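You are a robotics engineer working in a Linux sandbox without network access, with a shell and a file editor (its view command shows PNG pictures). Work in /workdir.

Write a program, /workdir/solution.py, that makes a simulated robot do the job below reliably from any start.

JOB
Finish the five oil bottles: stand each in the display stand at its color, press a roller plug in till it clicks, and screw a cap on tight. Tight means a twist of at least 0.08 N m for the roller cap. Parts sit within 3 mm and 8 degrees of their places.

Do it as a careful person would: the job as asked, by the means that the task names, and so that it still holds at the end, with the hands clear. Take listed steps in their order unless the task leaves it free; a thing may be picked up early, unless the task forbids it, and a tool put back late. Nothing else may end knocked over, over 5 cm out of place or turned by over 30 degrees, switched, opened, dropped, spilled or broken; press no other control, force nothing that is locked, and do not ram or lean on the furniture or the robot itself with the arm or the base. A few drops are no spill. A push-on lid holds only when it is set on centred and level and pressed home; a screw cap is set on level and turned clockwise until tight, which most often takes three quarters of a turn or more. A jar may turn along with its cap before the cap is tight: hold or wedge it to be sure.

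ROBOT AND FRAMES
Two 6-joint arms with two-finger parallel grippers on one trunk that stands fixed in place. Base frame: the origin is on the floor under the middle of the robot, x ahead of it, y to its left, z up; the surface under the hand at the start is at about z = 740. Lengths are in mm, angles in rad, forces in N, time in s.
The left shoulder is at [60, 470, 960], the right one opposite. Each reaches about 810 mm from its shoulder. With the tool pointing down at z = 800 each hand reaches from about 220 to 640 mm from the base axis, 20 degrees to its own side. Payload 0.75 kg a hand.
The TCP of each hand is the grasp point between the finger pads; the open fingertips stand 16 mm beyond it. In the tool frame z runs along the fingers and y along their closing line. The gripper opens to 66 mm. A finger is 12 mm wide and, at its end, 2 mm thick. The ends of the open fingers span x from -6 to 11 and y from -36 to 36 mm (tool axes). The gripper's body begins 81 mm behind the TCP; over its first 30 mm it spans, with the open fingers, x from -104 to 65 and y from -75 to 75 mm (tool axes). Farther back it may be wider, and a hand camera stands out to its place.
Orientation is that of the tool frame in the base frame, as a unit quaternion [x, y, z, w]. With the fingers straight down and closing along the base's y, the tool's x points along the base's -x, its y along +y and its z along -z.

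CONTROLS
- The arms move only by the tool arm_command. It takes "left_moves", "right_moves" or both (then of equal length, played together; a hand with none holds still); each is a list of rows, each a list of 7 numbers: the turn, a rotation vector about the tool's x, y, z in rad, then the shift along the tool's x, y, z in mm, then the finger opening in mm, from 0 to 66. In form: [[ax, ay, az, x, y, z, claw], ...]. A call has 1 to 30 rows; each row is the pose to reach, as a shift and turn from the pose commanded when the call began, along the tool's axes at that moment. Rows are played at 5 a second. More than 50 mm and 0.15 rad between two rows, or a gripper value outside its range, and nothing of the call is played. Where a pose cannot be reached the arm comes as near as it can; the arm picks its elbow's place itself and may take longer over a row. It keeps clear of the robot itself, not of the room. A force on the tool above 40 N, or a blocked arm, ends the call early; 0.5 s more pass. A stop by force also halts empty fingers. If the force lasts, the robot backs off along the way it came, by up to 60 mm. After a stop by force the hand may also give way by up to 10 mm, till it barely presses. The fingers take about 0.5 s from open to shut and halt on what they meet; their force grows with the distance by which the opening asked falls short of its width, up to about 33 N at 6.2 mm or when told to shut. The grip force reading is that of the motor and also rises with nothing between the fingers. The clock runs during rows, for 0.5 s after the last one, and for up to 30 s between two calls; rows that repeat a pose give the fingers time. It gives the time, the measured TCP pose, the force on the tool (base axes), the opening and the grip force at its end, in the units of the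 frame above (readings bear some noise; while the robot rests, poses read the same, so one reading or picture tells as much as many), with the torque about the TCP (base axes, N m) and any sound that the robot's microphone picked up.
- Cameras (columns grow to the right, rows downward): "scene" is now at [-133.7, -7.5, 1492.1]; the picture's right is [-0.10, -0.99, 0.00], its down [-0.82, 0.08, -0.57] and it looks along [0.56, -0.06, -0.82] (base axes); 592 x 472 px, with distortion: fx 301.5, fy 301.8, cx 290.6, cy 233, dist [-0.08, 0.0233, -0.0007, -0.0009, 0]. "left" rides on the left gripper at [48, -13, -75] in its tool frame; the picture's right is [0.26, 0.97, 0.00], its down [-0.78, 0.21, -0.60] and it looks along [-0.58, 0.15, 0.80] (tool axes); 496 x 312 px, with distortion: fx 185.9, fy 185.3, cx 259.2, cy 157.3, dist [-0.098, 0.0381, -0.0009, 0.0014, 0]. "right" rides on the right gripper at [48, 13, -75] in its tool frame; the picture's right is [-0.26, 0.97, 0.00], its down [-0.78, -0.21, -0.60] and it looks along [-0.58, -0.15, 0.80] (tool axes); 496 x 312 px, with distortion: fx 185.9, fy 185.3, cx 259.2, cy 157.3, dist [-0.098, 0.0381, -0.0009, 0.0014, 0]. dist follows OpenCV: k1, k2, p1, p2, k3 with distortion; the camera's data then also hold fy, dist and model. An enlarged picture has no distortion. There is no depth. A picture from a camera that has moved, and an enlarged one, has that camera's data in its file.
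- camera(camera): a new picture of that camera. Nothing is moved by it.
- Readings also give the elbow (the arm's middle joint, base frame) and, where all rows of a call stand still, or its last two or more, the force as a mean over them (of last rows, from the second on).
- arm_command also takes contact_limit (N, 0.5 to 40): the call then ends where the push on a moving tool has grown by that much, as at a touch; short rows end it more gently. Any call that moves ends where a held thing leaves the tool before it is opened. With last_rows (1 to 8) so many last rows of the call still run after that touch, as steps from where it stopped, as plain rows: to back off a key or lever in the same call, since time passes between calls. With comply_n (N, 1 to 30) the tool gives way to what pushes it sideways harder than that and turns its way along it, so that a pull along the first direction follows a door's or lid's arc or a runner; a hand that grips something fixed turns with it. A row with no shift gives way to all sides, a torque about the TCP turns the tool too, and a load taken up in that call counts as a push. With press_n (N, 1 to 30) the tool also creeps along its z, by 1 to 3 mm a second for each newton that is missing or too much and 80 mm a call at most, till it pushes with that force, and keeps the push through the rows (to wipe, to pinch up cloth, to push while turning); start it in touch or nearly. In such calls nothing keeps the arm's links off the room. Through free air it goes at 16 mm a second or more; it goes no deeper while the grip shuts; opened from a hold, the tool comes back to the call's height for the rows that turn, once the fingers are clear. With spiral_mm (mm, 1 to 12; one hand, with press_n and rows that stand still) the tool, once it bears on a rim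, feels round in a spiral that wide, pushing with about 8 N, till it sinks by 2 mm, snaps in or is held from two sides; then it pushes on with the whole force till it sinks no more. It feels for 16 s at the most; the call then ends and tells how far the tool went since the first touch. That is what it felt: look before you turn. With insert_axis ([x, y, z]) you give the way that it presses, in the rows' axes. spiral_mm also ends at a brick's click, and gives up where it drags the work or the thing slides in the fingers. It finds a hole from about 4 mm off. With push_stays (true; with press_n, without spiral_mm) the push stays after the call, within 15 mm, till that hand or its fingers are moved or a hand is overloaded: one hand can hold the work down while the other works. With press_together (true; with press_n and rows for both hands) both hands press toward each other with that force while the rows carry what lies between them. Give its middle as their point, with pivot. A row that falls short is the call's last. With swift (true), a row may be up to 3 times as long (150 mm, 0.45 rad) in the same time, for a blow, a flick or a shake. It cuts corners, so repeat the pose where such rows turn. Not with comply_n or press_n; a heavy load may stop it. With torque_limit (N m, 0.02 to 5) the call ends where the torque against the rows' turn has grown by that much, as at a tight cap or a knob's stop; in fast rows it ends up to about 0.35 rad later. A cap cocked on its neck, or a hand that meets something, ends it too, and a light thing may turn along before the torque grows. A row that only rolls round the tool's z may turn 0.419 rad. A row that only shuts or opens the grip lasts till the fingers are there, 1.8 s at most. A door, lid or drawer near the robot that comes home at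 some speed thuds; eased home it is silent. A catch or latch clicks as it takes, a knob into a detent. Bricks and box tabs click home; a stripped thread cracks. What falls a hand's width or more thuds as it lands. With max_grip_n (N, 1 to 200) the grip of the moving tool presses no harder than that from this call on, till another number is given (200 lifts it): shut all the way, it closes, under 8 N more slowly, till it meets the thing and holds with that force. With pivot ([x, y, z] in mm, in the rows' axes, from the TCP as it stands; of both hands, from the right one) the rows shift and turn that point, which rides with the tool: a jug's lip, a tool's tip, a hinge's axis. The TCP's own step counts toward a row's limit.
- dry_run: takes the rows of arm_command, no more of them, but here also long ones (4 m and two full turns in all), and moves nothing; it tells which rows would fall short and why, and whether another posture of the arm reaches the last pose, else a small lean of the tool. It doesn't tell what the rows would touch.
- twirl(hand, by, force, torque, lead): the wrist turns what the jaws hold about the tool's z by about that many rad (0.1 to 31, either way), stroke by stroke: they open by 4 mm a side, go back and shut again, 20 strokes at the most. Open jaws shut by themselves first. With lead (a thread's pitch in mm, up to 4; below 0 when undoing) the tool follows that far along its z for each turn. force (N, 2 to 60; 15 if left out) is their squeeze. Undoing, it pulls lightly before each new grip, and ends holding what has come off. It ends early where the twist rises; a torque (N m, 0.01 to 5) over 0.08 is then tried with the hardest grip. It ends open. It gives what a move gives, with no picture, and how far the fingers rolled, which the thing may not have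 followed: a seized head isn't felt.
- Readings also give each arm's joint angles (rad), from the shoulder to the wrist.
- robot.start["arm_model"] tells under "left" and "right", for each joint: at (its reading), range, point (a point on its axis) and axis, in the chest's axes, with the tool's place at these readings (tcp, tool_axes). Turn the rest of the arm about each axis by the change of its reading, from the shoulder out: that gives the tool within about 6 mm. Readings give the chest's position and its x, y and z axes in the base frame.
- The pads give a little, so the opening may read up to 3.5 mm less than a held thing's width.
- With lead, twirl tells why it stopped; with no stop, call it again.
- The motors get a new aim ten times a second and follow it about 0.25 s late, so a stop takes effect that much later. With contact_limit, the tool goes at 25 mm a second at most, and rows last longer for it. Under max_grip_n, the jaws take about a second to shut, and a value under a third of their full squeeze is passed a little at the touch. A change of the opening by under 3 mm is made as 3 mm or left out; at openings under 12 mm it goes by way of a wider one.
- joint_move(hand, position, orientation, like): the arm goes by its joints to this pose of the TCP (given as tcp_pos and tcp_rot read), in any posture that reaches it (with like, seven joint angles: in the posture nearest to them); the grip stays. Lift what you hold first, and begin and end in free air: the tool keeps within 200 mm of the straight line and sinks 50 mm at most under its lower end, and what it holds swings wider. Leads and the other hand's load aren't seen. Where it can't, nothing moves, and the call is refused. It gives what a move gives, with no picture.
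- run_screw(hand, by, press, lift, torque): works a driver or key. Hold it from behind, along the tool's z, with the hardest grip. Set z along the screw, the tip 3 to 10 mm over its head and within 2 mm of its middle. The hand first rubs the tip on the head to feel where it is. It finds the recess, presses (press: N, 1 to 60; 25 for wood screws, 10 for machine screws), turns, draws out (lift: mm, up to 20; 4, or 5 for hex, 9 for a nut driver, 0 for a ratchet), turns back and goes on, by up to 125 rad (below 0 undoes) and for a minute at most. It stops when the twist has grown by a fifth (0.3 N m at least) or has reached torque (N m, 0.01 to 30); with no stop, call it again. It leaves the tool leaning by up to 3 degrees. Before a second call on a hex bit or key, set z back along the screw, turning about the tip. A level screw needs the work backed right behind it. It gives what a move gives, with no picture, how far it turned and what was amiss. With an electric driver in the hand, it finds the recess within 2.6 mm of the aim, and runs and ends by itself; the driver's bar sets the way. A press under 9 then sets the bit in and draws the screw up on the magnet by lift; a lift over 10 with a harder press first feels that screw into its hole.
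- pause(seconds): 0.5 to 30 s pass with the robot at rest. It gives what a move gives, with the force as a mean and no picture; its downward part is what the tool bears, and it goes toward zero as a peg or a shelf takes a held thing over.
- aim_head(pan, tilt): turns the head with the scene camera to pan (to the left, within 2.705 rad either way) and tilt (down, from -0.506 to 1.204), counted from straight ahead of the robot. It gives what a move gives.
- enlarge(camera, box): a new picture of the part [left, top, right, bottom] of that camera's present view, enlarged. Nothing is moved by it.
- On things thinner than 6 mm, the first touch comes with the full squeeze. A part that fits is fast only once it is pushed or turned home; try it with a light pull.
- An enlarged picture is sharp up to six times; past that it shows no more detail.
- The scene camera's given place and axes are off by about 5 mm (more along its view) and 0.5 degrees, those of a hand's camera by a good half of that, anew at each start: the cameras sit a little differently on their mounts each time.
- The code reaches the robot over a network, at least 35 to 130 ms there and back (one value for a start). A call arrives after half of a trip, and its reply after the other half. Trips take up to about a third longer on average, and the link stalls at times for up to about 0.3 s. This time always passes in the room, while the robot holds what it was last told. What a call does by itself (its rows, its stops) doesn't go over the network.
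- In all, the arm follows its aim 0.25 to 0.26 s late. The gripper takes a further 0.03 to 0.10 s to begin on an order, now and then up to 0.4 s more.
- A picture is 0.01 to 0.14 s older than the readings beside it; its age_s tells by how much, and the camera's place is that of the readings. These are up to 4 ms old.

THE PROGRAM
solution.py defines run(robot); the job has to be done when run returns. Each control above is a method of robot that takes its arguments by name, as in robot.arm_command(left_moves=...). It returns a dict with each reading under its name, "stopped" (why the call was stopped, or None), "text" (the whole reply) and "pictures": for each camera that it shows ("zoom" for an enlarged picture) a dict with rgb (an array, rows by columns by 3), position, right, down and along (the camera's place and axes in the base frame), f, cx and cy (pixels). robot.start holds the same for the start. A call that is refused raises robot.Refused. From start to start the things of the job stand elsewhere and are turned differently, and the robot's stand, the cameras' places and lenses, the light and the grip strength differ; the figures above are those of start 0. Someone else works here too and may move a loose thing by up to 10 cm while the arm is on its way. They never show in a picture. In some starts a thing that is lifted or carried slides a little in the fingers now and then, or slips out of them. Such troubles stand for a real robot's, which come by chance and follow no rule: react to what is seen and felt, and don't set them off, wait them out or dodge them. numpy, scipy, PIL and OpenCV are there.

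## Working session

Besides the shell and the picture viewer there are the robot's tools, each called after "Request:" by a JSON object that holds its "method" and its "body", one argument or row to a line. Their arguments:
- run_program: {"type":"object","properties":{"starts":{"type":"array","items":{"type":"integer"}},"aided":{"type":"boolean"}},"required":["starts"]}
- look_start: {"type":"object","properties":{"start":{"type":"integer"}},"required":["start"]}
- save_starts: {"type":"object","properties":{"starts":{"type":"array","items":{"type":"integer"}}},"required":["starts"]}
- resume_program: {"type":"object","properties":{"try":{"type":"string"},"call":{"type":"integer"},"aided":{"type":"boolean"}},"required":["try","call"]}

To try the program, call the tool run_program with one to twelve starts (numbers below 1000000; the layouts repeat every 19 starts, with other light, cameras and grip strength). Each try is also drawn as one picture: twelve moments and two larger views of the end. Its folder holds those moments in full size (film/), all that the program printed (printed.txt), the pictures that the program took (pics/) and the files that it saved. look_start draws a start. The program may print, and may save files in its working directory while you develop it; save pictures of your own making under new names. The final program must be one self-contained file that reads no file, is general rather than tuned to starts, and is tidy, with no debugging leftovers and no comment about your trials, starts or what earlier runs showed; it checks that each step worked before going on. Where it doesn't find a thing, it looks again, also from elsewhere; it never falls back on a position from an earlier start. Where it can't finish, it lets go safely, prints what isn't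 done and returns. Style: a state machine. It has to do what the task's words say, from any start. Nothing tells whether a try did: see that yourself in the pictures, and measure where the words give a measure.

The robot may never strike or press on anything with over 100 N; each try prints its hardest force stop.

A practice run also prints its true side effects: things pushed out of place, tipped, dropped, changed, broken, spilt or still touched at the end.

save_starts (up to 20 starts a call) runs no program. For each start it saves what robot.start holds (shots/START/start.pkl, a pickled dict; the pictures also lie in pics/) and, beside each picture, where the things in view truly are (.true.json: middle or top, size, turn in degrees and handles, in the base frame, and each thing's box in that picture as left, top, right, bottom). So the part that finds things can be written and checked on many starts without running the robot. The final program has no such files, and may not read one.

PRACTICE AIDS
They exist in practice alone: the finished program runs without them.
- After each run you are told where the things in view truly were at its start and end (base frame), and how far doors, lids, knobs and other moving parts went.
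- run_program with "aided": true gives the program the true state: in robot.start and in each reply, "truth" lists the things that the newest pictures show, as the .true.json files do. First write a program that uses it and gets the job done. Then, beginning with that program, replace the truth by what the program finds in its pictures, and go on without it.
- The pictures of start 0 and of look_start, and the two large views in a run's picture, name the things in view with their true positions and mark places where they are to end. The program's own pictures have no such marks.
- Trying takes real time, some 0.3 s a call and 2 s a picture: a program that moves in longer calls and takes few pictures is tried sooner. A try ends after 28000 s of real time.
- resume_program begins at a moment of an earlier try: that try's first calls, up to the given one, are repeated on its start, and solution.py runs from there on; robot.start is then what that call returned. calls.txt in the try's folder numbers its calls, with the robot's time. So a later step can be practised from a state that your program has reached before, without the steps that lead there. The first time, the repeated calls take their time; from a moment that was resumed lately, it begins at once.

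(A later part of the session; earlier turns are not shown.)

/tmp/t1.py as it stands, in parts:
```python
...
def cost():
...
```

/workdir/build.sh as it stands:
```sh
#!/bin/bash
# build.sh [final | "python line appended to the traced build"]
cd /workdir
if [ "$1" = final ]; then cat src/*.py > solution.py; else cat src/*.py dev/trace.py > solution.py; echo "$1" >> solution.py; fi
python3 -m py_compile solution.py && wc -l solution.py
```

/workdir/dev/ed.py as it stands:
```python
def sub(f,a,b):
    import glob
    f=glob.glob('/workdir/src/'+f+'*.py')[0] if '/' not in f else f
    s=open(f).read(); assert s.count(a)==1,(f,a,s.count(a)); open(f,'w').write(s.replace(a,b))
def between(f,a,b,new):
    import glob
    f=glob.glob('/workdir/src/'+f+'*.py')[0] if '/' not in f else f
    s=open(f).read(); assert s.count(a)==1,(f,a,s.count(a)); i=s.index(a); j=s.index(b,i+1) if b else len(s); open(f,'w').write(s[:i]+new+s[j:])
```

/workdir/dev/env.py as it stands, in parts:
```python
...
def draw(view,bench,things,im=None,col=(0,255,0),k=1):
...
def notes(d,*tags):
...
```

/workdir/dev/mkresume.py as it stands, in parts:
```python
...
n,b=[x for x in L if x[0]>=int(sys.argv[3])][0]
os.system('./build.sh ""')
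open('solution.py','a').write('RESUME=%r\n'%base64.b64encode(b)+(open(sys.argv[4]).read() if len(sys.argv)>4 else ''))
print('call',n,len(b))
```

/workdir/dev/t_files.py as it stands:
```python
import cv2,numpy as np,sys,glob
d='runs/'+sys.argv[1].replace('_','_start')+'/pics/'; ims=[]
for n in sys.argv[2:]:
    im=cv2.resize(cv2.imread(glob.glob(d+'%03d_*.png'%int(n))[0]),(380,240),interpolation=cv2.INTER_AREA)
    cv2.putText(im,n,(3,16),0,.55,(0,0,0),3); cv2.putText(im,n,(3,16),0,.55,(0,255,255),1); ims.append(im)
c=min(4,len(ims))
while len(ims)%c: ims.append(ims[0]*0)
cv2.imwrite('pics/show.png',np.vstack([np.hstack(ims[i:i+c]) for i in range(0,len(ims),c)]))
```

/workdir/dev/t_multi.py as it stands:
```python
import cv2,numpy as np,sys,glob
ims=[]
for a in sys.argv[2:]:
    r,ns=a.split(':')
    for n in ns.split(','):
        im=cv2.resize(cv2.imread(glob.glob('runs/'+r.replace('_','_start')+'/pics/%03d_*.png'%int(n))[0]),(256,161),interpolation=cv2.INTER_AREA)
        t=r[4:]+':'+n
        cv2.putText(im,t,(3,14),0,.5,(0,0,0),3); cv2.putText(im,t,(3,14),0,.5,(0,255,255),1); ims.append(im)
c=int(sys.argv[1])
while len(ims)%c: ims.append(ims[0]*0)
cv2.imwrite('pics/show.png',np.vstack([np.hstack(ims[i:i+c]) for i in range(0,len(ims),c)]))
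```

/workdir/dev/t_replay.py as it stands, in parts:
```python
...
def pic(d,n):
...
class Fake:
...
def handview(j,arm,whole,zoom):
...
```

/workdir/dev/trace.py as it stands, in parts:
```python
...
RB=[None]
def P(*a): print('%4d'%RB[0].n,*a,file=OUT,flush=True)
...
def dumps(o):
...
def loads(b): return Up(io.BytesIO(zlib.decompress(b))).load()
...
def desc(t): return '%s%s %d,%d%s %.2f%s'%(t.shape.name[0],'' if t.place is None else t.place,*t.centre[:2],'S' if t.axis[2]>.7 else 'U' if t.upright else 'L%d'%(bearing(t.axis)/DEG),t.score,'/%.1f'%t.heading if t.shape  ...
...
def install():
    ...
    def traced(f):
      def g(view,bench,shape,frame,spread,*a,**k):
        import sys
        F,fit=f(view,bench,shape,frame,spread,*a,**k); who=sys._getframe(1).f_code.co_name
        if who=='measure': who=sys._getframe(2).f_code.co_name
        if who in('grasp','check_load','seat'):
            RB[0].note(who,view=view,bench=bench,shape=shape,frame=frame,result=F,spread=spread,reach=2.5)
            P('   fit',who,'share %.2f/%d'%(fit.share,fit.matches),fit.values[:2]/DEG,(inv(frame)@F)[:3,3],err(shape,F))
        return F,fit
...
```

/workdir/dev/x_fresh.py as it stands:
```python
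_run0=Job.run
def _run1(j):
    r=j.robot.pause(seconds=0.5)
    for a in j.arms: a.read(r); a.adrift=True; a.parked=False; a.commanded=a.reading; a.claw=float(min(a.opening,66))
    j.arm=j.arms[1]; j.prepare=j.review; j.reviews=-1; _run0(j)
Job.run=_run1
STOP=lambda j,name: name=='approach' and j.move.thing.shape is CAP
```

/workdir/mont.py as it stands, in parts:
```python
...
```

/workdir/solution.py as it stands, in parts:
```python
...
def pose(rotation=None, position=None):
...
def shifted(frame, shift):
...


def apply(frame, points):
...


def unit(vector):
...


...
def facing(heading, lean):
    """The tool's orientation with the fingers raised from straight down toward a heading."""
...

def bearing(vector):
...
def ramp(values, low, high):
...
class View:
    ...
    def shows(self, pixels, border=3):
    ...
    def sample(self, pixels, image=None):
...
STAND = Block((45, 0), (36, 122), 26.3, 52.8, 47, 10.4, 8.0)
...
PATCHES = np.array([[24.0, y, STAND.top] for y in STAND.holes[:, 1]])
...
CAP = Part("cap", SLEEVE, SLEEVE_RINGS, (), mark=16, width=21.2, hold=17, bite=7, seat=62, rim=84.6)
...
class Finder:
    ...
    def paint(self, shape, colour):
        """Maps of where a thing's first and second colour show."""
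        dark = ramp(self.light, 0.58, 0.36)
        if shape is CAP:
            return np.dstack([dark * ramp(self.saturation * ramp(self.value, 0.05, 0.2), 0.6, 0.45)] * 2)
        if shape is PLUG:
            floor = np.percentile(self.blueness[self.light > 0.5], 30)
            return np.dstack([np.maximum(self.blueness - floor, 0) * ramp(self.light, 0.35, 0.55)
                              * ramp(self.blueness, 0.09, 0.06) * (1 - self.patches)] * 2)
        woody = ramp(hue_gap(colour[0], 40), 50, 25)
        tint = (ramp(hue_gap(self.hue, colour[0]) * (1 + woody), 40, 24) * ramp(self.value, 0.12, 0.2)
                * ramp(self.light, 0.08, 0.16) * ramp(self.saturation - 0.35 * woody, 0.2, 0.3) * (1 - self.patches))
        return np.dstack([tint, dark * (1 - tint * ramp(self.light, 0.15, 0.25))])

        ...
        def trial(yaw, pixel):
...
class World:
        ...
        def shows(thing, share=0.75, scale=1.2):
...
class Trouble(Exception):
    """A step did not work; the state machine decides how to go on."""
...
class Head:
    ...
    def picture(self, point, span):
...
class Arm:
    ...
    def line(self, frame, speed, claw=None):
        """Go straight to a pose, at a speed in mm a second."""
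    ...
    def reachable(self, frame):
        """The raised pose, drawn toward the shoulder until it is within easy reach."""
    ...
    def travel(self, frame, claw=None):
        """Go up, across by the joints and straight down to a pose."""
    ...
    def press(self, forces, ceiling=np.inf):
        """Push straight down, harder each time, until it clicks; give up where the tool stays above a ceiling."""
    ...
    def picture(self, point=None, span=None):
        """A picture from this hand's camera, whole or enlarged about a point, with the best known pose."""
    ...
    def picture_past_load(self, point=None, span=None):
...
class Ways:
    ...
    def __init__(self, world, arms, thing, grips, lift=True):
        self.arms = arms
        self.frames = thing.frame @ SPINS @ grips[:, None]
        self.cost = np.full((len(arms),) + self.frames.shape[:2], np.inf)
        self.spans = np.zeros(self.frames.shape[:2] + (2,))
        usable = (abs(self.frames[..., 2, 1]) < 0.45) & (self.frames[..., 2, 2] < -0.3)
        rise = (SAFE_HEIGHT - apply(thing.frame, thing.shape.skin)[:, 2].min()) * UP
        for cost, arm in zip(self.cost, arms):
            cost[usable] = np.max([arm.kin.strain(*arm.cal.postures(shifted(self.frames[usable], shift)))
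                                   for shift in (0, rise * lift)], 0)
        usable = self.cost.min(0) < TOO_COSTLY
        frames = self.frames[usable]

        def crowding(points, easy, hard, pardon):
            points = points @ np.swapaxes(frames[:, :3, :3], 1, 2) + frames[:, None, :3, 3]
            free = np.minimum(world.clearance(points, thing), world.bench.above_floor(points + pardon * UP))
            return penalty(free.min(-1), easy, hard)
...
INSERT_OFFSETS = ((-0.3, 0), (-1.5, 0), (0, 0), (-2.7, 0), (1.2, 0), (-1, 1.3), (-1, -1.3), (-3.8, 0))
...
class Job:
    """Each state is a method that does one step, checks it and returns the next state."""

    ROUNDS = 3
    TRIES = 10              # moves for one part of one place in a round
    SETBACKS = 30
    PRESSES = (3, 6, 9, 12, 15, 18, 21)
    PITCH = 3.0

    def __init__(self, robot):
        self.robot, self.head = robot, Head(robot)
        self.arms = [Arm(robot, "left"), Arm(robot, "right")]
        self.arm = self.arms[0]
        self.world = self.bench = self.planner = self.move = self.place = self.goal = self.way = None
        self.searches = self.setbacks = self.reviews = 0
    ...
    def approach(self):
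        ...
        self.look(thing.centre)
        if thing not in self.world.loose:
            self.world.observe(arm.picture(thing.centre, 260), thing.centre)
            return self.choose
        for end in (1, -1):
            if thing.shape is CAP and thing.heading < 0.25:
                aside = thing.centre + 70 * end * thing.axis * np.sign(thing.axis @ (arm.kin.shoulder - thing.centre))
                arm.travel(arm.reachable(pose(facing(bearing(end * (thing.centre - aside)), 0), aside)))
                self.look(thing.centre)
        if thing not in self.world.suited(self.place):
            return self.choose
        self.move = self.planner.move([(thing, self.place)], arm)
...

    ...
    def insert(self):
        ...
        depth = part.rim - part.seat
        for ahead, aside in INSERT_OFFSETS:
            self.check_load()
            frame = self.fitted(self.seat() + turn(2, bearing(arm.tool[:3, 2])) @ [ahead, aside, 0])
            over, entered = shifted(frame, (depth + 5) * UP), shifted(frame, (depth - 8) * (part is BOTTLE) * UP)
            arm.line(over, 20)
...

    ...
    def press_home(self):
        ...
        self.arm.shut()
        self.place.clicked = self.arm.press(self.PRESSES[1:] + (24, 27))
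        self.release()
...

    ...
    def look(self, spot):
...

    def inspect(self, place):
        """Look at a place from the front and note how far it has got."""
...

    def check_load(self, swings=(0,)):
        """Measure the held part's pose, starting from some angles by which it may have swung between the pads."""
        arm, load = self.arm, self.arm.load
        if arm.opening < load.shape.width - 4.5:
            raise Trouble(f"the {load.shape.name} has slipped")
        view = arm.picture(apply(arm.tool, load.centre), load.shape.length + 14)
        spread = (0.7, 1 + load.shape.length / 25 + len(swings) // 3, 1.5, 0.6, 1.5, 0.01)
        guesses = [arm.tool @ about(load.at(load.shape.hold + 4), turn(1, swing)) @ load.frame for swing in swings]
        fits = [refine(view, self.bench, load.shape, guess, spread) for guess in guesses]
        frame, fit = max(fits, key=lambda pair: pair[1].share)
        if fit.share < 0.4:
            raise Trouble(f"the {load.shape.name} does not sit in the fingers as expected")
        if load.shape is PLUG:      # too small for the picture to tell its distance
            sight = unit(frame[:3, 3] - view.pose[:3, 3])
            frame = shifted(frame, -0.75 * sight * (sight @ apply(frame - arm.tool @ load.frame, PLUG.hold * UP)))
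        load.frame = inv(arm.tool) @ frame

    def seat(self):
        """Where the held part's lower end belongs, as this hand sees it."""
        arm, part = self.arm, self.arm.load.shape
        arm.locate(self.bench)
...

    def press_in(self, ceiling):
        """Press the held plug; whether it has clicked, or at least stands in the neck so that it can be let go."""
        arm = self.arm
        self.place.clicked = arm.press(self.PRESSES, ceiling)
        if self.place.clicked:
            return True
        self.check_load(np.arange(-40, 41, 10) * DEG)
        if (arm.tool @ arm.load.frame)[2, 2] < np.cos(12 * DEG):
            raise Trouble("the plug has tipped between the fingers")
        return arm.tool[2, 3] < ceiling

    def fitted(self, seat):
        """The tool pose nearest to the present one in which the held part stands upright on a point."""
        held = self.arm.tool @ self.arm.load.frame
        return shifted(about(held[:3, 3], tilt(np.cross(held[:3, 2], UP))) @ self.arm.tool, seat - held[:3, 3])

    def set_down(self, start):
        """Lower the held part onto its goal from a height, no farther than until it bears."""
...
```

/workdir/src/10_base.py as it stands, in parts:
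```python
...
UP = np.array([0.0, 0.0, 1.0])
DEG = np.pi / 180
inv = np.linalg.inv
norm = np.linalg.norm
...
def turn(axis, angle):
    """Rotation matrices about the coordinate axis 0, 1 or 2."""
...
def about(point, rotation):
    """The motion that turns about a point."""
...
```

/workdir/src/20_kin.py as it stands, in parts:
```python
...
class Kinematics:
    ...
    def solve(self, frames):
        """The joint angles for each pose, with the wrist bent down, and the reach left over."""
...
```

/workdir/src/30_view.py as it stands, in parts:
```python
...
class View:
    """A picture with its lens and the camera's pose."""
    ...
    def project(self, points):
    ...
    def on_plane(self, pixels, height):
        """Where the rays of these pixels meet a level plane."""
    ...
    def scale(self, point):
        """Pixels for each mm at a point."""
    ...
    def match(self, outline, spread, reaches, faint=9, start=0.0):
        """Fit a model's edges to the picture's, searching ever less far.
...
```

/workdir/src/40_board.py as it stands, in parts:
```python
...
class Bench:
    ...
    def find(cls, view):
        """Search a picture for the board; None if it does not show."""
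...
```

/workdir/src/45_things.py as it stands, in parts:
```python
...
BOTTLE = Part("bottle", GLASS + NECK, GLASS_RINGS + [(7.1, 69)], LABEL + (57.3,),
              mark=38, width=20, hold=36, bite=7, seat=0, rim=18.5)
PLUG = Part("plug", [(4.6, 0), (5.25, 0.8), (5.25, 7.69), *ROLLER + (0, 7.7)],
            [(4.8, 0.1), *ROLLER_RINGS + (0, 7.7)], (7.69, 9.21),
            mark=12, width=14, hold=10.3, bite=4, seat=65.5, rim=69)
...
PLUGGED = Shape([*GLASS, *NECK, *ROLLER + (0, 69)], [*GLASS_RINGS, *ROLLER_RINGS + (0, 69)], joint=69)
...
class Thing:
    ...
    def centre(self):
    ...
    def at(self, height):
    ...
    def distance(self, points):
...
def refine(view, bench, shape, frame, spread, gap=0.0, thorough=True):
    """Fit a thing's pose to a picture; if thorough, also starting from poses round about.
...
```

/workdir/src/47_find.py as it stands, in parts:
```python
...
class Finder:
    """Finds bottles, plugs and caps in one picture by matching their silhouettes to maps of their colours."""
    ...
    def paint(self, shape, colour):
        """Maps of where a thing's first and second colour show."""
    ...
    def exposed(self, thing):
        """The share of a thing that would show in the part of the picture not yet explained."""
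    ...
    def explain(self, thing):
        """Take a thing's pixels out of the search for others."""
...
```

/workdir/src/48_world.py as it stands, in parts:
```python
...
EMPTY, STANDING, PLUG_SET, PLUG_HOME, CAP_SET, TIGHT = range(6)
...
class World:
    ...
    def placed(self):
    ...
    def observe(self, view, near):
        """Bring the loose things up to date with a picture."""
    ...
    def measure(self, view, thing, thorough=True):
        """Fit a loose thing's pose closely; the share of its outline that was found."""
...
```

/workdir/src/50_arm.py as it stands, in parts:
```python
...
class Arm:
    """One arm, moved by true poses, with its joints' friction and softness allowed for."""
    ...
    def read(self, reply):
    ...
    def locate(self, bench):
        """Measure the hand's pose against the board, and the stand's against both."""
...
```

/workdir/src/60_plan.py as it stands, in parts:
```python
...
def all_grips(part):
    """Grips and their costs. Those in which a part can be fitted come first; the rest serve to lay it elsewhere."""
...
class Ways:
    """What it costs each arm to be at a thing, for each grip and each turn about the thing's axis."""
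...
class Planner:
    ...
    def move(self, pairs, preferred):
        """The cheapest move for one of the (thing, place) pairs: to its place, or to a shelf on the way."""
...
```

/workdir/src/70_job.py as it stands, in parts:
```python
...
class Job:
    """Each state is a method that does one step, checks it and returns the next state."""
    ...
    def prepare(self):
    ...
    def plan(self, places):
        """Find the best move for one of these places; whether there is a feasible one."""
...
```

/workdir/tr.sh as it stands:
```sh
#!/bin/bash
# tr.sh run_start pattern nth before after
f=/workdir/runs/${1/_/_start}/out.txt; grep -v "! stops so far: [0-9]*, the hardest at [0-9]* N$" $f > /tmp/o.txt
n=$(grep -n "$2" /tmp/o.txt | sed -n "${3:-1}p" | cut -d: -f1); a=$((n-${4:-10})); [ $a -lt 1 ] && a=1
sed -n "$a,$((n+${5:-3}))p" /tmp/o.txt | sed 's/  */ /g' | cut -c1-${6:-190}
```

```bash
cd /workdir && cat > dev/t_rebuild.py <<'E'
exec(open('/workdir/dev/t_replay.py').read())
def rebuild(d,s):
    r=RB[0]=Fake(d); r.start=pickle.load(open('shots/%d/start.pkl'%s,'rb'))
    fs=sorted((int(os.path.basename(f).split('_')[0]),os.path.basename(f).split('_')[1][0]) for f in glob.glob(d+'/pics/*.png'))
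    ns=[n for n,_ in fs if n]
    r.q=ns[:5]; j=Job(r)
    for a in j.arms: a.parked=True
    j.prepare()
    for i,n in enumerate(ns[5:19]):
        arm=j.arms[i//7]; v=View(pic(d,n)); arm.q=arm.kin.solve(v.given@inv(arm.cal.nominal_mount))[0]; arm.opening=40; arm.cal.play=np.zeros(6); r.q=[n]; arm.locate(j.bench)
    return j
def headview(j,n):
    v=View(pic(RB[0].d,n)); v.pose=v.given@j.head.error; return v,v.on_plane(v.size/2,759)
E
cat > /tmp/a.py <<'E'
exec(open('/workdir/dev/t_rebuild.py').read())
j=rebuild('runs/045_start217',217)
print(j.bench.board[:3,3],[len(a.cal.sightings) for a in j.arms])
for p in j.world.places: p.stage,p.shape,p.clicked=(PLUG_HOME,PLUGGED,True) if p.index else (STANDING,BOTTLE,False)
print(handview(j,j.arms[1],436,437)[0])
open('/tmp/j217.pk','wb').write(dumps(j))
ims=[]
for n in range(446,454):
    v,near=headview(j,n); f=Finder(v,j.bench,near)
    for b in j.world.placed(): f.explain(b)
    ts=f.find(PLUG,None,[]); print(n,*[desc(t)+' z%d e%.1f;'%(t.centre[2],f.exposed(t)) for t in ts if norm(t.centre[:2]-[516,-188])<60])
    if n in(448,452):
        c=v.project(np.array([516,-188,784.])).astype(int); im=draw(v,j.bench,ts,k=3); pm=cv2.resize(np.dstack([f.paint(PLUG,None)[...,0]*2500,f.paint(PLUG,None)[...,0]*2500,f.unseen*100]).clip(0,255).astype(np.uint8),None,fx=3,fy=3)
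        ims+=[cv2.getRectSubPix(x,(360,300),tuple(map(float,c*3))) for x in (im,pm)]
cv2.imwrite('pics/show.png',np.hstack(ims))
E
python3 /tmp/a.py
```

```text
[ 484.0 -108.7  749.0] [7, 7]
True
446
447
448 p 515,-187L80 0.53 z782 e1.0; p 493,-134S 0.34 z760 e0.7; p 503,-206L-5 0.18 z756 e0.5;
449
450
451
452 p 515,-187L75 0.52 z782 e1.0; p 494,-134S 0.33 z760 e0.7;
453
```

View /workdir/pics/show.png

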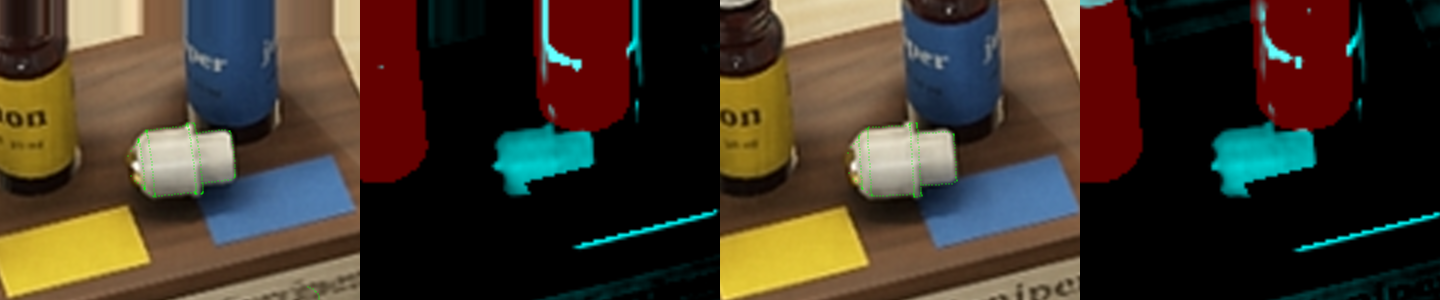

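```bash
cd /workdir && cat > /tmp/a.py <<'E'
exec(open('/workdir/dev/t_rebuild.py').read())
RB[0]=Fake('runs/045_start217'); j=loads(open('/tmp/j217.pk','rb').read())
for n in range(446,454):
    j.world.observe(*headview(j,n)); print(n,*[desc(t) for t in j.world.loose if t.shape is PLUG])
print(j.plan([j.world.places[0]]),j.move and (j.move.cost,j.move.take.cost,j.move.take.opening))
t=j.move.thing
g,r=all_grips(PLUG); w=Ways(j.world,j.arms,t,g); print(np.minimum(w.cost.min(2),99))
print([b.distance(t.at(2)) for b in j.world.placed()],t.frame)
E
python3 /tmp/a.py; python3 dev/t_files.py 045_217 457 458 459 473 474 475 490 491
```

```text
446
447
448 p 515,-186L77 0.63
449 p 515,-186L77 0.63
450 p 515,-186L77 0.63
451 p 515,-186L77 0.63
452 p 515,-186L76 0.65
453 p 515,-186L76 0.65
True (np.float64(3.1479397534688927), np.float64(0.6995311015121151), np.float64(34.800000000000054))
[[99.0 99.0 99.0 99.0 99.0 99.0 99.0 99.0 99.0 99.0 99.0 99.0 99.0 99.0 99.0 99.0 99.0 99.0 99.0 99.0 99.0 99.0 99.0 99.0 99.0 99.0 99.0 99.0 99.0 99.0 99.0 99.0 99.0 99.0 99.0 99.0 99.0 99.0 99.0 99.0 99.0 99.0 99.0]
 [99.0 99.0 99.0 99.0 99.0 99.0 99.0 99.0 99.0 34.1 11.6 11.0 11.2 19.2 24.0 99.0 47.5 13.3 18.3 11.2 10.8 14.3  9.1  8.5  7.2  7.2  8.1  9.2  0.7  2.9  3.9 13.0  9.6 12.3  8.3  8.8 12.5 12.8  9.4 14.4  7.0  2.9  0.8]]
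[np.float64(13.27108461710652), np.float64(35.799158971609266), np.float64(79.84198654168853), np.float64(125.88083797580566), np.float64(172.4105855268749)] [[  -0.0   -1.0    0.2  512.5]
 [  -0.0    0.2    1.0 -198.2]
 [  -1.0    0.0   -0.0  782.8]
 [   0.0    0.0    0.0    1.0]]
```

View /workdir/pics/show.png

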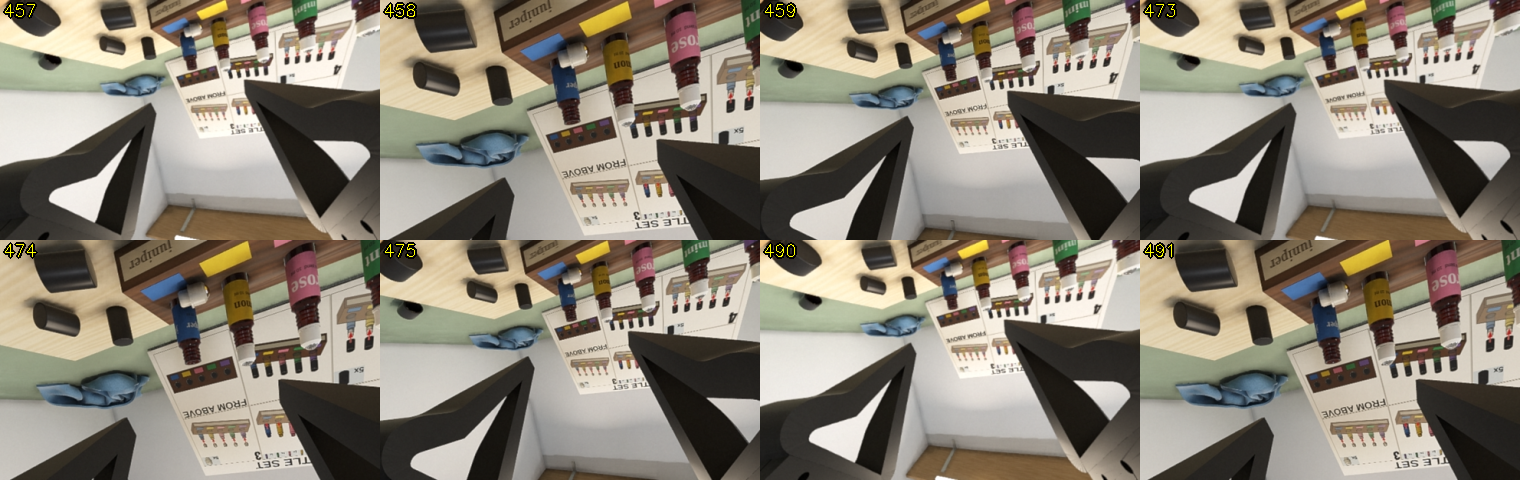

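```bash
cd /workdir && cat > /tmp/a.py <<'E'
exec(open('/workdir/dev/t_rebuild.py').read())
import copy
RB[0]=Fake('runs/045_start217'); j=loads(open('/tmp/j217.pk','rb').read())
for a,b in((457,458),(473,474),(490,491),(436,437)):
    j.world.loose=[]
    j.world.observe(*headview(j,452)); old=[t for t in j.world.loose if t.shape is PLUG]
    ok,v,near=handview(j,j.arms[1],a,b); near=old[0].centre
    f=Finder(v,j.bench,near)
    for x in j.world.placed(): f.explain(x)
    print(b,ok,desc(old[0]),'exp %.2f scale %.1f'%(f.exposed(old[0]),v.scale(near)),'direct %.2f'%j.world.measure(v,copy.copy(old[0]),False),*[desc(t)+' z%d;'%t.centre[2] for t in f.find(PLUG,None,old) if norm(t.centre[:2]-[516,-188])<70])
    j.world.observe(v,near); print('   ->',*[desc(t) for t in j.world.loose if t.shape is PLUG])
E
python3 /tmp/a.py; cat dev/t_obs.py | cut -c1-240
```

```text
458 True p 515,-186L76 0.65 exp 0.80 scale 1.7 direct 0.50 p 573,-198L-5 0.36 z756; p 512,-180S 0.33 z786;
   ->
474 True p 515,-186L76 0.65 exp 0.80 scale 1.7 direct 0.50 p 572,-198L-5 0.36 z756; p 511,-180S 0.35 z786;
   ->
491 True p 515,-186L76 0.64 exp 0.80 scale 1.7 direct 0.49 p 574,-197L-5 0.37 z756; p 512,-180S 0.36 z786;
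   ->
437 True p 515,-186L76 0.64 exp 0.80 scale 3.8 direct 0.71 p 517,-184L80 0.66 z782; p 517,-184L80 0.64 z782;
   -> p 517,-184L77 0.67
exec(open('/workdir/dev/env.py').read())
S={}
for d in sys.argv[1:]:
  TR=truths(d)
  for k in notes(d,'examine'):
    w=k['world']; p=w.places[k['index']]; w.examine(k['view'],p); print(k['n'],p.stage,'%.1f'%p.gap,end='; ')
  print()
  for k in notes(d,'observe'):
    w,v=k['world'],k['view']; tr=TR[v.n]; w.loose=[]; w.doubts=[]
    w.CONVINCING={p:c-.06 for p,c in World.CONVINCING.items()}
    w.observe(v,k['near'])
    for t in w.loose:
        ok=any(x.shape is t.shape and norm(x.centre-t.centre)<9 for x in tr)
        S.setdefault((t.shape.name,ok),[]).append((round(t.score,2),v.n,round(v.scale(t.centre),1)))
for (n,ok),L in sorted(S.items()):
    L.sort(reverse=not ok); print(n,ok,len(L),'median %.2f'%L[len(L)//2][0],*['%.2f@%d/%.1f'%x for x in L[:8]])
```

```bash
cd /workdir && lsn(){ ls runs/$1/pics | grep png | sort -n | awk -F_ -v a=$2 -v b=$3 '$1+0>=a && $1+0<=b' | tr '\n' ' ' | sed 's/\.png//g; s/_zoom/z/g; s/_right/R/g; s/_left/L/g; s/_scene/S/g'; echo; }; lsn 045_start220 340 560; lsn 045_start221 240 520
```

```text
343z 345z 346R 347z 359z 371z 373R 374z 376z 377z 378z 379z 380z 381z 382z 383z 384z 385z 387z 388z 389z 390z 391z 392z 393z 394z 396L 397z 399L 400z 403L 404z 407R 408z 410R 411z 413R 414z 417L 418z 420L 421z 424L 425z 429R 430z 432R 433z 435R 436z 441L 442z 444L 445z 447L 448z 453R 454z 456R 457z 459R 460z 464R 465z 467R 468z 473z 475z 476R 477z 490R 491z 494R 495z 498R 499z 504z 506z 507R 508z 514R 515z 517R 545R 546z 548R 557R 558z 560R 
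241z 242R 243z 255z 258R 259z 261R 273R 274z 276R 277z 280R 281z 292R 293z 295R 296z 302z 304z 305R 306z 317z 319z 320R 321z 335R 336z 338R 339z 341R 342z 353R 354z 356R 357z 365z 367z 368R 369z 382R 383z 386R 387z 389R 390z 401R 402z 404R 405z 410z 412z 413R 414z 428R 429z 431R 432z 434R 435z 445R 446z 448R 449z 455z 457z 458R 459z 470z 483z 485R 486z 488z 489z 490z 491z 492z 494z 495z 496z 497z 500R 501z 503R 504z 509z 511z 512R 519z 520R 
```

```bash
cd /workdir && python3 dev/t_multi.py 6 045_220:359,371,373,374,383,384,465,491,515 045_221:470,483,485,486,496,501,504,511,519
```

```text
(no output)
```

View /workdir/pics/show.png

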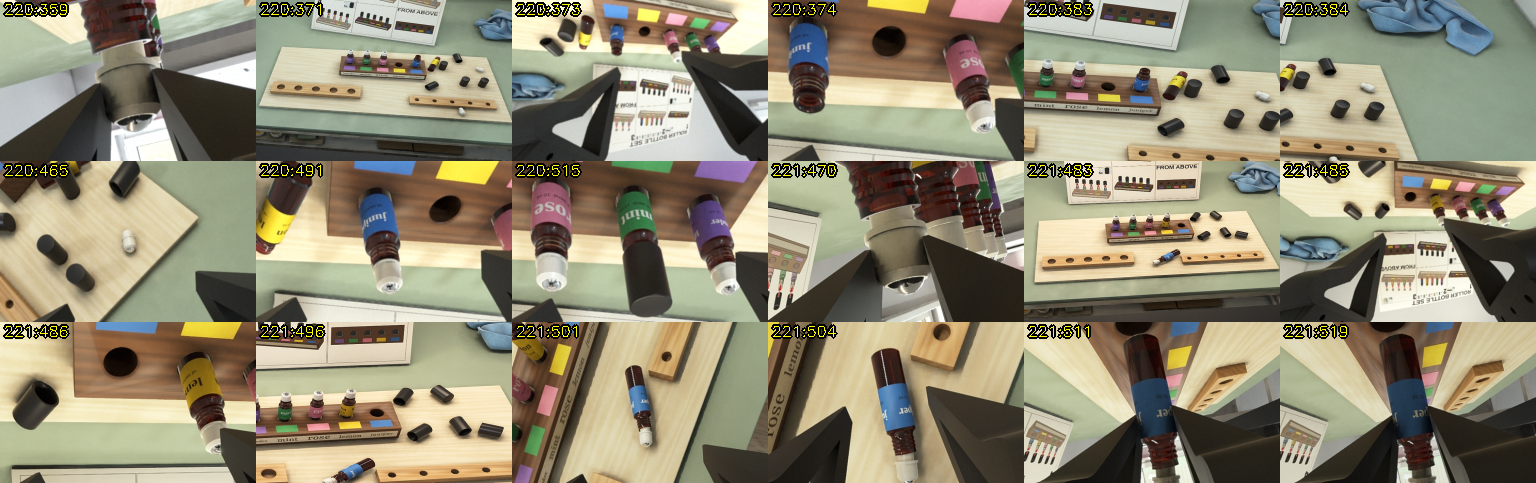

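```bash
cd /workdir && cat > dev/t_press.py <<'E'
import sys,re,pickle,collections
import numpy as np
C=collections.Counter()
for d in sys.argv[1:]:
    Z={}
    f=open(d+'/log.pkl','rb')
    while True:
        try: n,name,kw,r=pickle.load(f)
        except Exception: break
        if name=='arm_command' and 'left_tcp_rot' in r: Z[n]=r[('left' if 'left_moves' in kw else 'right')+'_tcp_pos'][2]
    for l in open(d+'/out.txt'):
        l=re.sub(' +',' ',l.strip())
        m=re.match(r'(\d+) ([A-Z_]+) t\d+ ?(.?)',l)
        if m: st=m.group(2)
        v=[float(x) for x in re.findall(r'-?\d+\.\d+',l)]
        if ' line ' in l: e=v[2]
        if ' press ' in l:
            n=int(l.split()[0]); k=int(l.split()[-1]); ok=l.split()[2]
            if n-k-1 not in Z: continue
            z=np.array([Z[i] for i in range(n-k-1,n+1)]); z=z-z[0]+(e if st=='INSERT' else 0)
            under=int(np.argmax(z<1.6)) if (z<1.6).any() else -1
            if st=='INSERT': C[ok,under]+=1
            if st!='INSERT' or under>=3 or (ok=='False' and under>=0): print(d[5:8],d[14:],n,st[0],ok[0],*['%.1f'%x for x in z])
print(sorted(C.items()))
E
python3 dev/t_press.py runs/036_start* runs/037_start* runs/039_start* runs/04[0-4]_start*
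```

```text
036 100 371 I T 3.3 3.1 2.5 1.8 0.9 0.5 -0.1 -3.9 -3.5
036 85 528 I T 4.0 3.3 1.8 0.1 -3.2 -3.2
036 85 588 I T 3.3 2.9 1.9 1.0 0.2 -0.4 -4.1 -4.0
036 87 335 I F 3.2 3.0 2.9 2.8 -1.1 -1.2 -1.4 -1.5 -0.9
036 87 348 P T 0.0 -1.3 -1.8 -5.8 -5.5
036 87 396 I F 2.2 1.3 0.8 0.4 -0.7 -2.0 -2.1 -4.1 -3.7
036 87 412 P T 0.0 -0.9 -0.9 -1.0 -1.2 -1.3 -4.7 -4.3
036 90 303 I F 3.2 3.0 2.4 0.5 0.4 0.1 0.0 -0.3 0.5
036 90 322 P T 0.0 -0.9 -1.1 -1.2 -1.3 -2.3 -2.8 -7.5 -7.1
036 90 379 I T 2.5 2.2 1.8 1.8 -1.5 -2.0 -2.4 -6.2 -5.6
036 91 252 I F 2.6 1.8 -0.2 -0.3 -0.5 -0.8 -1.0 -2.6 -2.4
036 91 271 P F 0.0 -0.8 -0.9 -1.2 -3.3 -3.5 -3.7 -3.8 -3.4 -3.1
036 91 284 P T 0.0 -0.3 -2.0 -1.7
036 91 373 I T 3.8 3.1 2.1 1.4 0.7 -0.2 -4.4 -4.0
036 92 267 I T 3.4 1.9 1.8 0.3 -0.1 -0.6 -4.7 -3.6
036 92 298 I T 3.7 2.1 1.9 1.4 0.1 -0.1 -0.3 -4.5 -4.4
036 94 291 I T 2.8 2.4 1.9 1.7 1.4 -7.3 -6.6
036 96 373 I F 3.1 1.3 0.7 0.5 -0.9 -1.4 -2.1 -3.1 -2.6
036 96 389 P F 0.0 -0.4 -0.8 -0.9 -0.8 -1.0 -1.9 -10.6 -8.3
036 96 407 P T 0.0 -0.7 -0.8 -1.1 -1.3 -1.2 -1.4 -6.9 -6.4Traceback (most recent call last):
  File "/workdir/dev/t_press.py", line 6, in <module>
    f=open(d+'/log.pkl','rb')
FileNotFoundError: [Errno 2] No such file or directory: 'runs/040_start200/log.pkl'
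```

```bash
cd /workdir && cat > dev/t_swing.py <<'E'
exec(open('/workdir/dev/env.py').read())
class F: n=0; truth=[]
RB[0]=F()
R=[]
for d in sys.argv[1:]:
    for k in notes(d,'check_load'):
        if k['shape'] is not PLUG or k['frame'][2,2]<.9 or k['frame'][2,3]>850: continue
        v,f=k['view'],k['frame']; row=[]
        for s in (0,-25,25):
            g=f@about((PLUG.hold+4)*UP,turn(1,s*DEG))
            F_,fit=refine(v,k['bench'],PLUG,g,(0.7,1+PLUG.length/25,1.5,.6,1.5,.01))
            row+=[fit.share,np.arccos(min(1,F_[:3,2]@f[:3,2]))/DEG]
        R.append(row)
R=np.array(R); np.set_printoptions(precision=2,floatmode='fixed')
print(len(R),R.mean(0),R.min(0))
for c in (2,4): print(np.sort(R[:,0]-R[:,c])[[0,1,2,3,5,8,len(R)//4,len(R)//2]])
E
python3 dev/t_swing.py runs/044_start*
```

```text
143 [ 0.65  0.79  0.36 24.55  0.41 24.68] [ 0.29  0.04  0.17 21.13  0.24 22.65]
[-0.38 -0.37 -0.37 -0.35 -0.35 -0.30  0.13  0.39]
[-0.58 -0.48 -0.47 -0.46 -0.40 -0.29  0.07  0.34]
```

```bash
cd /workdir && sed -i "s/k\['frame'\]\[2,2\]<.9 or k\['frame'\]\[2,3\]>850/k['frame'][2,2]<.99 or not 830<k['frame'][2,3]<850/" dev/t_swing.py && python3 dev/t_swing.py runs/044_start* runs/036_start8*
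```

```text
110 [ 0.79  0.46  0.32 24.62  0.37 24.63] [ 0.43  0.03  0.23 23.26  0.24 23.29]
[0.10 0.24 0.26 0.28 0.30 0.33 0.40 0.48]
[0.18 0.20 0.20 0.21 0.23 0.25 0.34 0.43]
```

```bash
cd /workdir && python3 - <<'E'
exec(open('/workdir/dev/ed.py').read())
between('70','    def check_load(self','    def seat(self','''    def check_load(self, swings=(0,)):
        """Measure the held part's pose, starting from some angles by which it may have swung between the pads."""
        arm, load = self.arm, self.arm.load
        if arm.opening < load.shape.width - 4.5:
            raise Trouble(f"the {load.shape.name} has slipped")
        view = arm.picture(apply(arm.tool, load.centre), load.shape.length + 14)
        spread = (0.7, 1 + load.shape.length / 25, 1.5, 0.6, 1.5, 0.01)
        guesses = [arm.tool @ about(load.at(load.shape.hold + 4), turn(1, swing)) @ load.frame for swing in swings]
        fits = [(*refine(view, self.bench, load.shape, guess, spread), swing) for guess, swing in zip(guesses, swings)]
        frame, fit, swing = max(fits, key=lambda trial: trial[1].share - 0.05 * bool(trial[2]))
        if fit.share < 0.4:
            raise Trouble(f"the {load.shape.name} does not sit in the fingers as expected")
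        if load.shape is PLUG:      # too small for the picture to tell its distance
            sight = unit(frame[:3, 3] - view.pose[:3, 3])
            frame = shifted(frame, -0.75 * sight * (sight @ apply(frame - arm.tool @ load.frame, PLUG.hold * UP)))
        load.frame = inv(arm.tool) @ frame
        if swing:
            raise Trouble(f"the {load.shape.name} has tipped between the fingers")

''')
between('70','    def press_in(self','    def fitted(self','''    def press_in(self, ceiling):
        """Press the held plug; whether it has clicked, or at least sticks in the neck so that it can be let go."""
        self.place.clicked = self.arm.press(self.PRESSES, ceiling)
        return self.place.clicked or self.sticks()

    def sticks(self):
        """Whether the bottle comes along when the held plug is lifted a little; if so, both are lowered again."""
        arm, low, bottle = self.arm, self.arm.tool, self.world.bottle(self.place)
        arm.line(shifted(low, 9 * UP), 15)
        view, rise = arm.picture_past_load(bottle.at(52), 64), (arm.tool - low)[2, 3]
        stayed, followed = (refine(view, self.bench, BOTTLE, shifted(bottle.frame, height * UP),
                                   (1, 1, 1.2, 1.2, 0.8, 0.01), thorough=False)[1].share for height in (0, rise))
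        if followed > stayed:
            arm.line(low, 15)
        return followed > stayed

''')
sub('70','''        for ahead, aside in INSERT_OFFSETS:
            self.check_load()
''','''        for attempt, (ahead, aside) in enumerate(INSERT_OFFSETS):
            self.check_load(np.arange(-28, 29, 14) * DEG if attempt else [0])
''')
sub('70','PRESSES = (3, 6, 9, 12, 15, 18, 21)','PRESSES = (3, 6, 9, 12, 15, 18, 21, 24, 27)')
sub('70','self.PRESSES[1:] + (24, 27)','self.PRESSES[1:]')
between('70','''        if thing not in self.world.loose:
            self.world.observe(arm''','        if thing not in self.world.suited','''        if thing not in self.world.loose:
            self.world.loose.append(thing)
            self.look_down(thing.centre, thing.centre - arm.kin.shoulder, 45)
        if thing not in self.world.loose:
            self.world.observe(arm.picture(thing.centre, 260), thing.centre)
            return self.choose
        for distance in (70, -70):
            if thing.shape is CAP and thing.heading < 0.25:
                self.look_down(thing.centre, thing.axis * (thing.axis @ (thing.centre - arm.kin.shoulder)), distance)
''')
sub('70','''    def inspect(self, place):''','''    def look_down(self, spot, direction, distance):
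        """Look with the fingers straight down, from a distance short of the spot in a direction."""
        arm, heading = self.arm, bearing(direction)
        arm.travel(arm.reachable(pose(facing(heading, 0), spot - distance * turn(2, heading)[:, 0])))
        self.look(spot)

    def inspect(self, place):''')
sub('60','''        for cost, arm in zip(self.cost, arms):
            for snag''','''        if lift and STAND.distance(apply(inv(world.bench.stand), thing.centre) * [1, 1, 0]) <= 0:
            self.cost[:, usable] += 0.8 * (frames[:, :3, 2] @ world.bench.stand[:3, 1]) ** 4  # the row hides the seat
        for cost, arm in zip(self.cost, arms):
            for snag''')
sub('47','''ramp(self.blueness, 0.09, 0.06) * (1 - self.patches)] * 2)''','''ramp(self.blueness, 0.09, 0.06) * (1 - self.patches * (self.saturation > 0.17))] * 2)''')
E
sed -i "s/if who in('grasp','check_load','seat'):/if who in('<listcomp>','<genexpr>'): who=sys._getframe(2).f_code.co_name\n        if who in('grasp','check_load','seat','sticks'):/" dev/trace.py
cat > /tmp/a.py <<'E'
exec(open('/workdir/dev/t_rebuild.py').read())
import copy
RB[0]=Fake('runs/045_start217'); j=loads(open('/tmp/j217.pk','rb').read())
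for a,b in((457,458),(473,474),(490,491),(436,437)):
    j.world.loose=[]
    j.world.observe(*headview(j,452)); old=[t for t in j.world.loose if t.shape is PLUG]
    ok,v,near=handview(j,j.arms[1],a,b); near=old[0].centre
    print(desc(old[0]),end=''); j.world.observe(v,near); print('   ->',*[desc(t) for t in j.world.loose if t.shape is PLUG])
RB[0]=Fake('x')
L=[]
for d in glob.glob('runs/044_start*'):
    for k in notes(d,'observe','examine'):
        v,b=k['view'],k['world'].bench; px=v.project(apply(b.stand,PATCHES)); ok=v.shows(px)&(apply(inv(v.pose)@b.stand,PATCHES)[:,2]>20)
        s=cv2.cvtColor(v.sample(px)[None].clip(0,255)/255,cv2.COLOR_RGB2HSV)[0,:,1]; L.append(np.where(ok,s,np.nan))
np.set_printoptions(precision=2); print(np.nanpercentile(L,[1,5,20,50],axis=0))
E
python3 /tmp/a.py; ./build.sh final; awk 'length>120' solution.py
```

```text
p 515,-186L76 0.67   ->
p 515,-186L76 0.67   ->
p 515,-186L76 0.67   ->
p 515,-186L76 0.67   -> p 517,-184L77 0.67
1895 solution.pyTraceback (most recent call last):
  File "/tmp/a.py", line 14, in <module>
    s=cv2.cvtColor(v.sample(px)[None].clip(0,255)/255,cv2.COLOR_RGB2HSV)[0,:,1]; L.append(np.where(ok,s,np.nan))
      ~~~~~~~~~~~~^^^^^^^^^^^^^^^^^^^^^^^^^^^^^^^^^^^^^^^^^^^^^^^^^^^^^^
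cv2.error: OpenCV(4.12.0) /io/opencv/modules/imgproc/src/color.simd_helpers.hpp:92: error: (-15:Bad number of channels) in function 'cv::impl::{anonymous}::CvtHelper<VScn, VDcn, VDepth, sizePolicy>::CvtHelper(cv::InputArray, cv::OutputArray, int) [with VScn = cv::impl::{anonymous}::Set<3, 4>; VDcn = cv::impl::{anonymous}::Set<3>; VDepth = cv::impl::{anonymous}::Set<0, 5>; cv::impl::{anonymous}::SizePolicy sizePolicy = cv::impl::<unnamed>::NONE; cv::InputArray = const cv::_InputArray&; cv::OutputArray = const cv::_OutputArray&]'
> Invalid number of channels in input image:
>     'VScn::contains(scn)'
> where
>     'scn' is 1
```

```bash
cd /workdir && cat > /tmp/a.py <<'E'
exec(open('/workdir/dev/t_rebuild.py').read())
RB[0]=Fake('x')
L=[]
for d in glob.glob('runs/044_start*'):
    for k in notes(d,'observe','examine'):
        v,b=k['view'],k['world'].bench; px=v.project(apply(b.stand,PATCHES)); ok=v.shows(px)&(apply(inv(v.pose)@b.stand,PATCHES)[:,2]>20)
        s=cv2.cvtColor(v.sample(px[None]).clip(0,255)/255,cv2.COLOR_RGB2HSV)[0,:,1]; L.append(np.where(ok,s,np.nan))
np.set_printoptions(precision=2); print(np.nanpercentile(L,[1,5,20,50],axis=0))
E
python3 /tmp/a.py
```

```text
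[[0.37 0.50 0.22 0.39 0.28]
 [0.47 0.57 0.24 0.39 0.29]
 [0.48 0.65 0.28 0.42 0.30]
 [0.51 0.75 0.35 0.45 0.33]]
```

```bash
cd /workdir && cat > /tmp/a.py <<'E'
exec(open('/workdir/dev/t_rebuild.py').read())
RB[0]=Fake('runs/045_start217'); j=loads(open('/tmp/j217.pk','rb').read())
b=dumps(dict(job=j,off=None,name='survey'))
os.system('./build.sh ""')
open('solution.py','a').write('RESUME=%r\n'%base64.b64encode(b)+open('dev/x_fresh.py').read().replace('j.prepare=j.review; j.reviews=-1;',''))
E
python3 /tmp/a.py
```

```text
2021 solution.py
```

Request:
{"method": "resume_program", "body": {
  "try": "045_start217",
  "call": 395,
  "aided": true
}}

```text
start 217: the program ran to its end; ended at 1006 s after 64 calls; force stops 0; side effects: none; picture: runs/047_start217/film.png
truly, at the start (base frame, mm): lavender blend bottle middle [369.0, 2.0, 783.0], turned -84.0 degrees; mint blend bottle middle [373.0, 178.0, 783.0], turned -92.0 degrees; rose blend bottle middle [331.0, -23.0, 774.0], turned 147.0 degrees; lemon blend bottle middle [355.0, 114.0, 783.0], turned -4.0 degrees; juniper blend bottle middle [302.0, 77.0, 750.0], turned -90.0 degrees; roller plug middle [402.0, -200.0, 765.0], turned 0.0 degrees; roller cap middle [479.0, -262.0, 759.0], turned 154.0 degrees; roller plug middle [335.0, -239.0, 747.0], turned -7.0 degrees; roller cap middle [434.0, -326.0, 759.0], turned -179.0 degrees; roller plug middle [402.0, -290.0, 765.0], turned 0.0 degrees; roller cap middle [493.0, -458.0, 750.0], turned 6.0 degrees; roller plug middle [356.0, -353.0, 756.0], turned -126.0 degrees; roller cap middle [557.0, -285.0, 765.0], turned 0.0 degrees; roller plug middle [318.0, -374.0, 747.0], turned -176.0 degrees; roller cap middle [517.0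, -324.0, 759.0], turned -83.0 degrees; bottling board middle [487.0, -110.0, 752.0], turned -90.0 degrees
truly, at the end (base frame, mm): lavender blend bottle middle [538.0, -17.0, 791.0], turned -124.0 degrees; mint blend bottle middle [539.0, -64.0, 791.0], turned -162.0 degrees; rose blend bottle middle [538.0, -111.0, 791.0], turned 168.0 degrees; lemon blend bottle middle [538.0, -159.0, 791.0], turned -56.0 degrees; juniper blend bottle middle [539.0, -205.0, 791.0], turned 93.0 degrees; roller plug middle [538.0, -17.0, 830.0], turned -140.0 degrees; roller cap middle [479.0, -262.0, 759.0], turned 154.0 degrees; roller plug middle [538.0, -159.0, 830.0], turned 133.0 degrees; roller cap middle [434.0, -326.0, 759.0], turned -179.0 degrees; roller plug middle [539.0, -64.0, 830.0], turned -149.0 degrees; roller cap middle [493.0, -458.0, 750.0], turned 6.0 degrees; roller plug middle [539.0, -205.0, 830.0], turned 122.0 degrees; roller cap middle [557.0, -285.0, 765.0], turned 0.0 degrees; roller cap middle [517.0, -324.0, 759.0], turned -83.0 degrees; display stand middle [531.0, -111.0, 763.0], turned -90.0 degrees; bottling board middle [487.0, -110.0, 752.0], turned -90.0 degrees
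```

```bash
cd /workdir && ./tr.sh 047_217 APPROACH 1 0 50 170; ls -d runs/046*
```

```text
 14 APPROACH t867 p 515,-186L76 0.67 -> shelf p 521,-389L-120 0.00 right cost 3.0 lean 90 skew 90 open 35
 18 obs =c 552,-283S 0.93/1.1; =c 474,-259L61 0.89/0.0; =c 511,-321L-173 0.80/2.0; -p 515,-186L76 0.67;
 21 obs =c 552,-283S 0.93/0.9; =c 474,-259L62 0.83/0.0; =p 516,-184L76 0.67;
 21 GRASP t905 p 516,-184L76 0.67 -> shelf p 501,-388L-120 0.00 right cost 2.7 lean 90 skew 90 open 35
 25 fit grasp share 0.73/153 [0.5 2.0] [-1.7 2.2 0.2] err [-2.5 1.2 -0.0] tilt 93/93
 27 line [0.7 1.1 2.0]
 30 CARRY t930 opening 22.7
 30 SHELVE t930 
 33 line [ 0.3 -0.4 1.3]
 34 APPROACH t947 p 501,-388L-120 0.67 -> 0 right cost 0.1 lean 51 skew -0 open 29
 38 obs =c 428,-325L90 0.84/1.4; =c 474,-261L63 0.83/0.7; =c 511,-324L-174 0.77/1.6; =c 486,-456L-83 0.73/0.9; =p 500,-391L-119 0.68;
 38 GRASP t957 p 500,-391L-119 0.68 -> 0 right cost 0.2 lean 51 skew -0 open 29
 41 fit grasp share 0.85/182 [ 0.1 -0.0] [-0.4 0.6 0.1] err [-1.5 -2.2 0.5] tilt 93/93
 45 line [0.8 0.2 1.1]
 47 CARRY t978 opening 12.8
 48 fit check_load share 0.56/44 [0.4 0.5] [0.1 0.5 0.5] err [-0.6 -2.2 -0.8] tilt 94/94
 49 INSERT t984 
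 50 fit check_load share 0.64/54 [0.6 0.1] [-1.0 -0.0 0.1] err [-3.4 1.1 -0.2] tilt 3/0
 52 fit seat share 0.74/117 [-0.1 -0.4] [-1.1 0.7 0.2] err [-2.5 0.7 0.7] tilt 0/0
 53 line [-1.4 -1.1 -1.0]
 55 line [ 0.9 -0.1 3.0]
 59 ! heard: snap
 60 press True sank [-1.5 -0.7 -6.7] steps 4
 61 CHECK t999 
 64 examine 0 stage 3 gap 0.6 bottle [ 1.3 0.2 791.0] t0 plug [ 1.3 0.2 830.0] t0 stand [ 531.0 -111.0 763.0] t0
 64 APPROACH t1005 c 552,-283S 0.93/0.9 -> 4 right cost 0.1 lean 40 skew -0 open 35
 64 END [3, 3, 3, 3, 3] t1005 cpu 32ls: cannot access 'runs/046*': No such file or directory
```

```bash
cd /workdir && cat > dev/x_stick.py <<'E'
K=[0]; _ins=Job.insert; _pr=Arm.press; _OFF=INSERT_OFFSETS; FIRST=[None]
def _insert(j):
    global INSERT_OFFSETS
    INSERT_OFFSETS=_OFF; FIRST[0]=None
    if j.arm.load.shape is PLUG and not hasattr(j.place,'x'):
        j.place.x=1; m=K[0]%5; K[0]+=1; FIRST[0]=m
        if m in(1,3): INSERT_OFFSETS=((3.0 if m==1 else -3.5,0),)+_OFF
        P('   MODE',m)
    return _ins(j)
def _press(a,forces,ceiling=np.inf):
    m,FIRST[0]=FIRST[0],None
    if m is None: return _pr(a,forces,ceiling)
    return _pr(a,forces[:7]) if m in(1,3) else _pr(a,forces[:{0:2,2:3,4:4}[m]],ceiling)
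_insert.__name__='insert'; Job.insert=_insert; Arm.press=_press
STOP=lambda j,name: name=='approach' and j.move.thing.shape is CAP or RB[0].n>1200
E
./build.sh "$(cat dev/x_stick.py)"
```

```text
2035 solution.py
```

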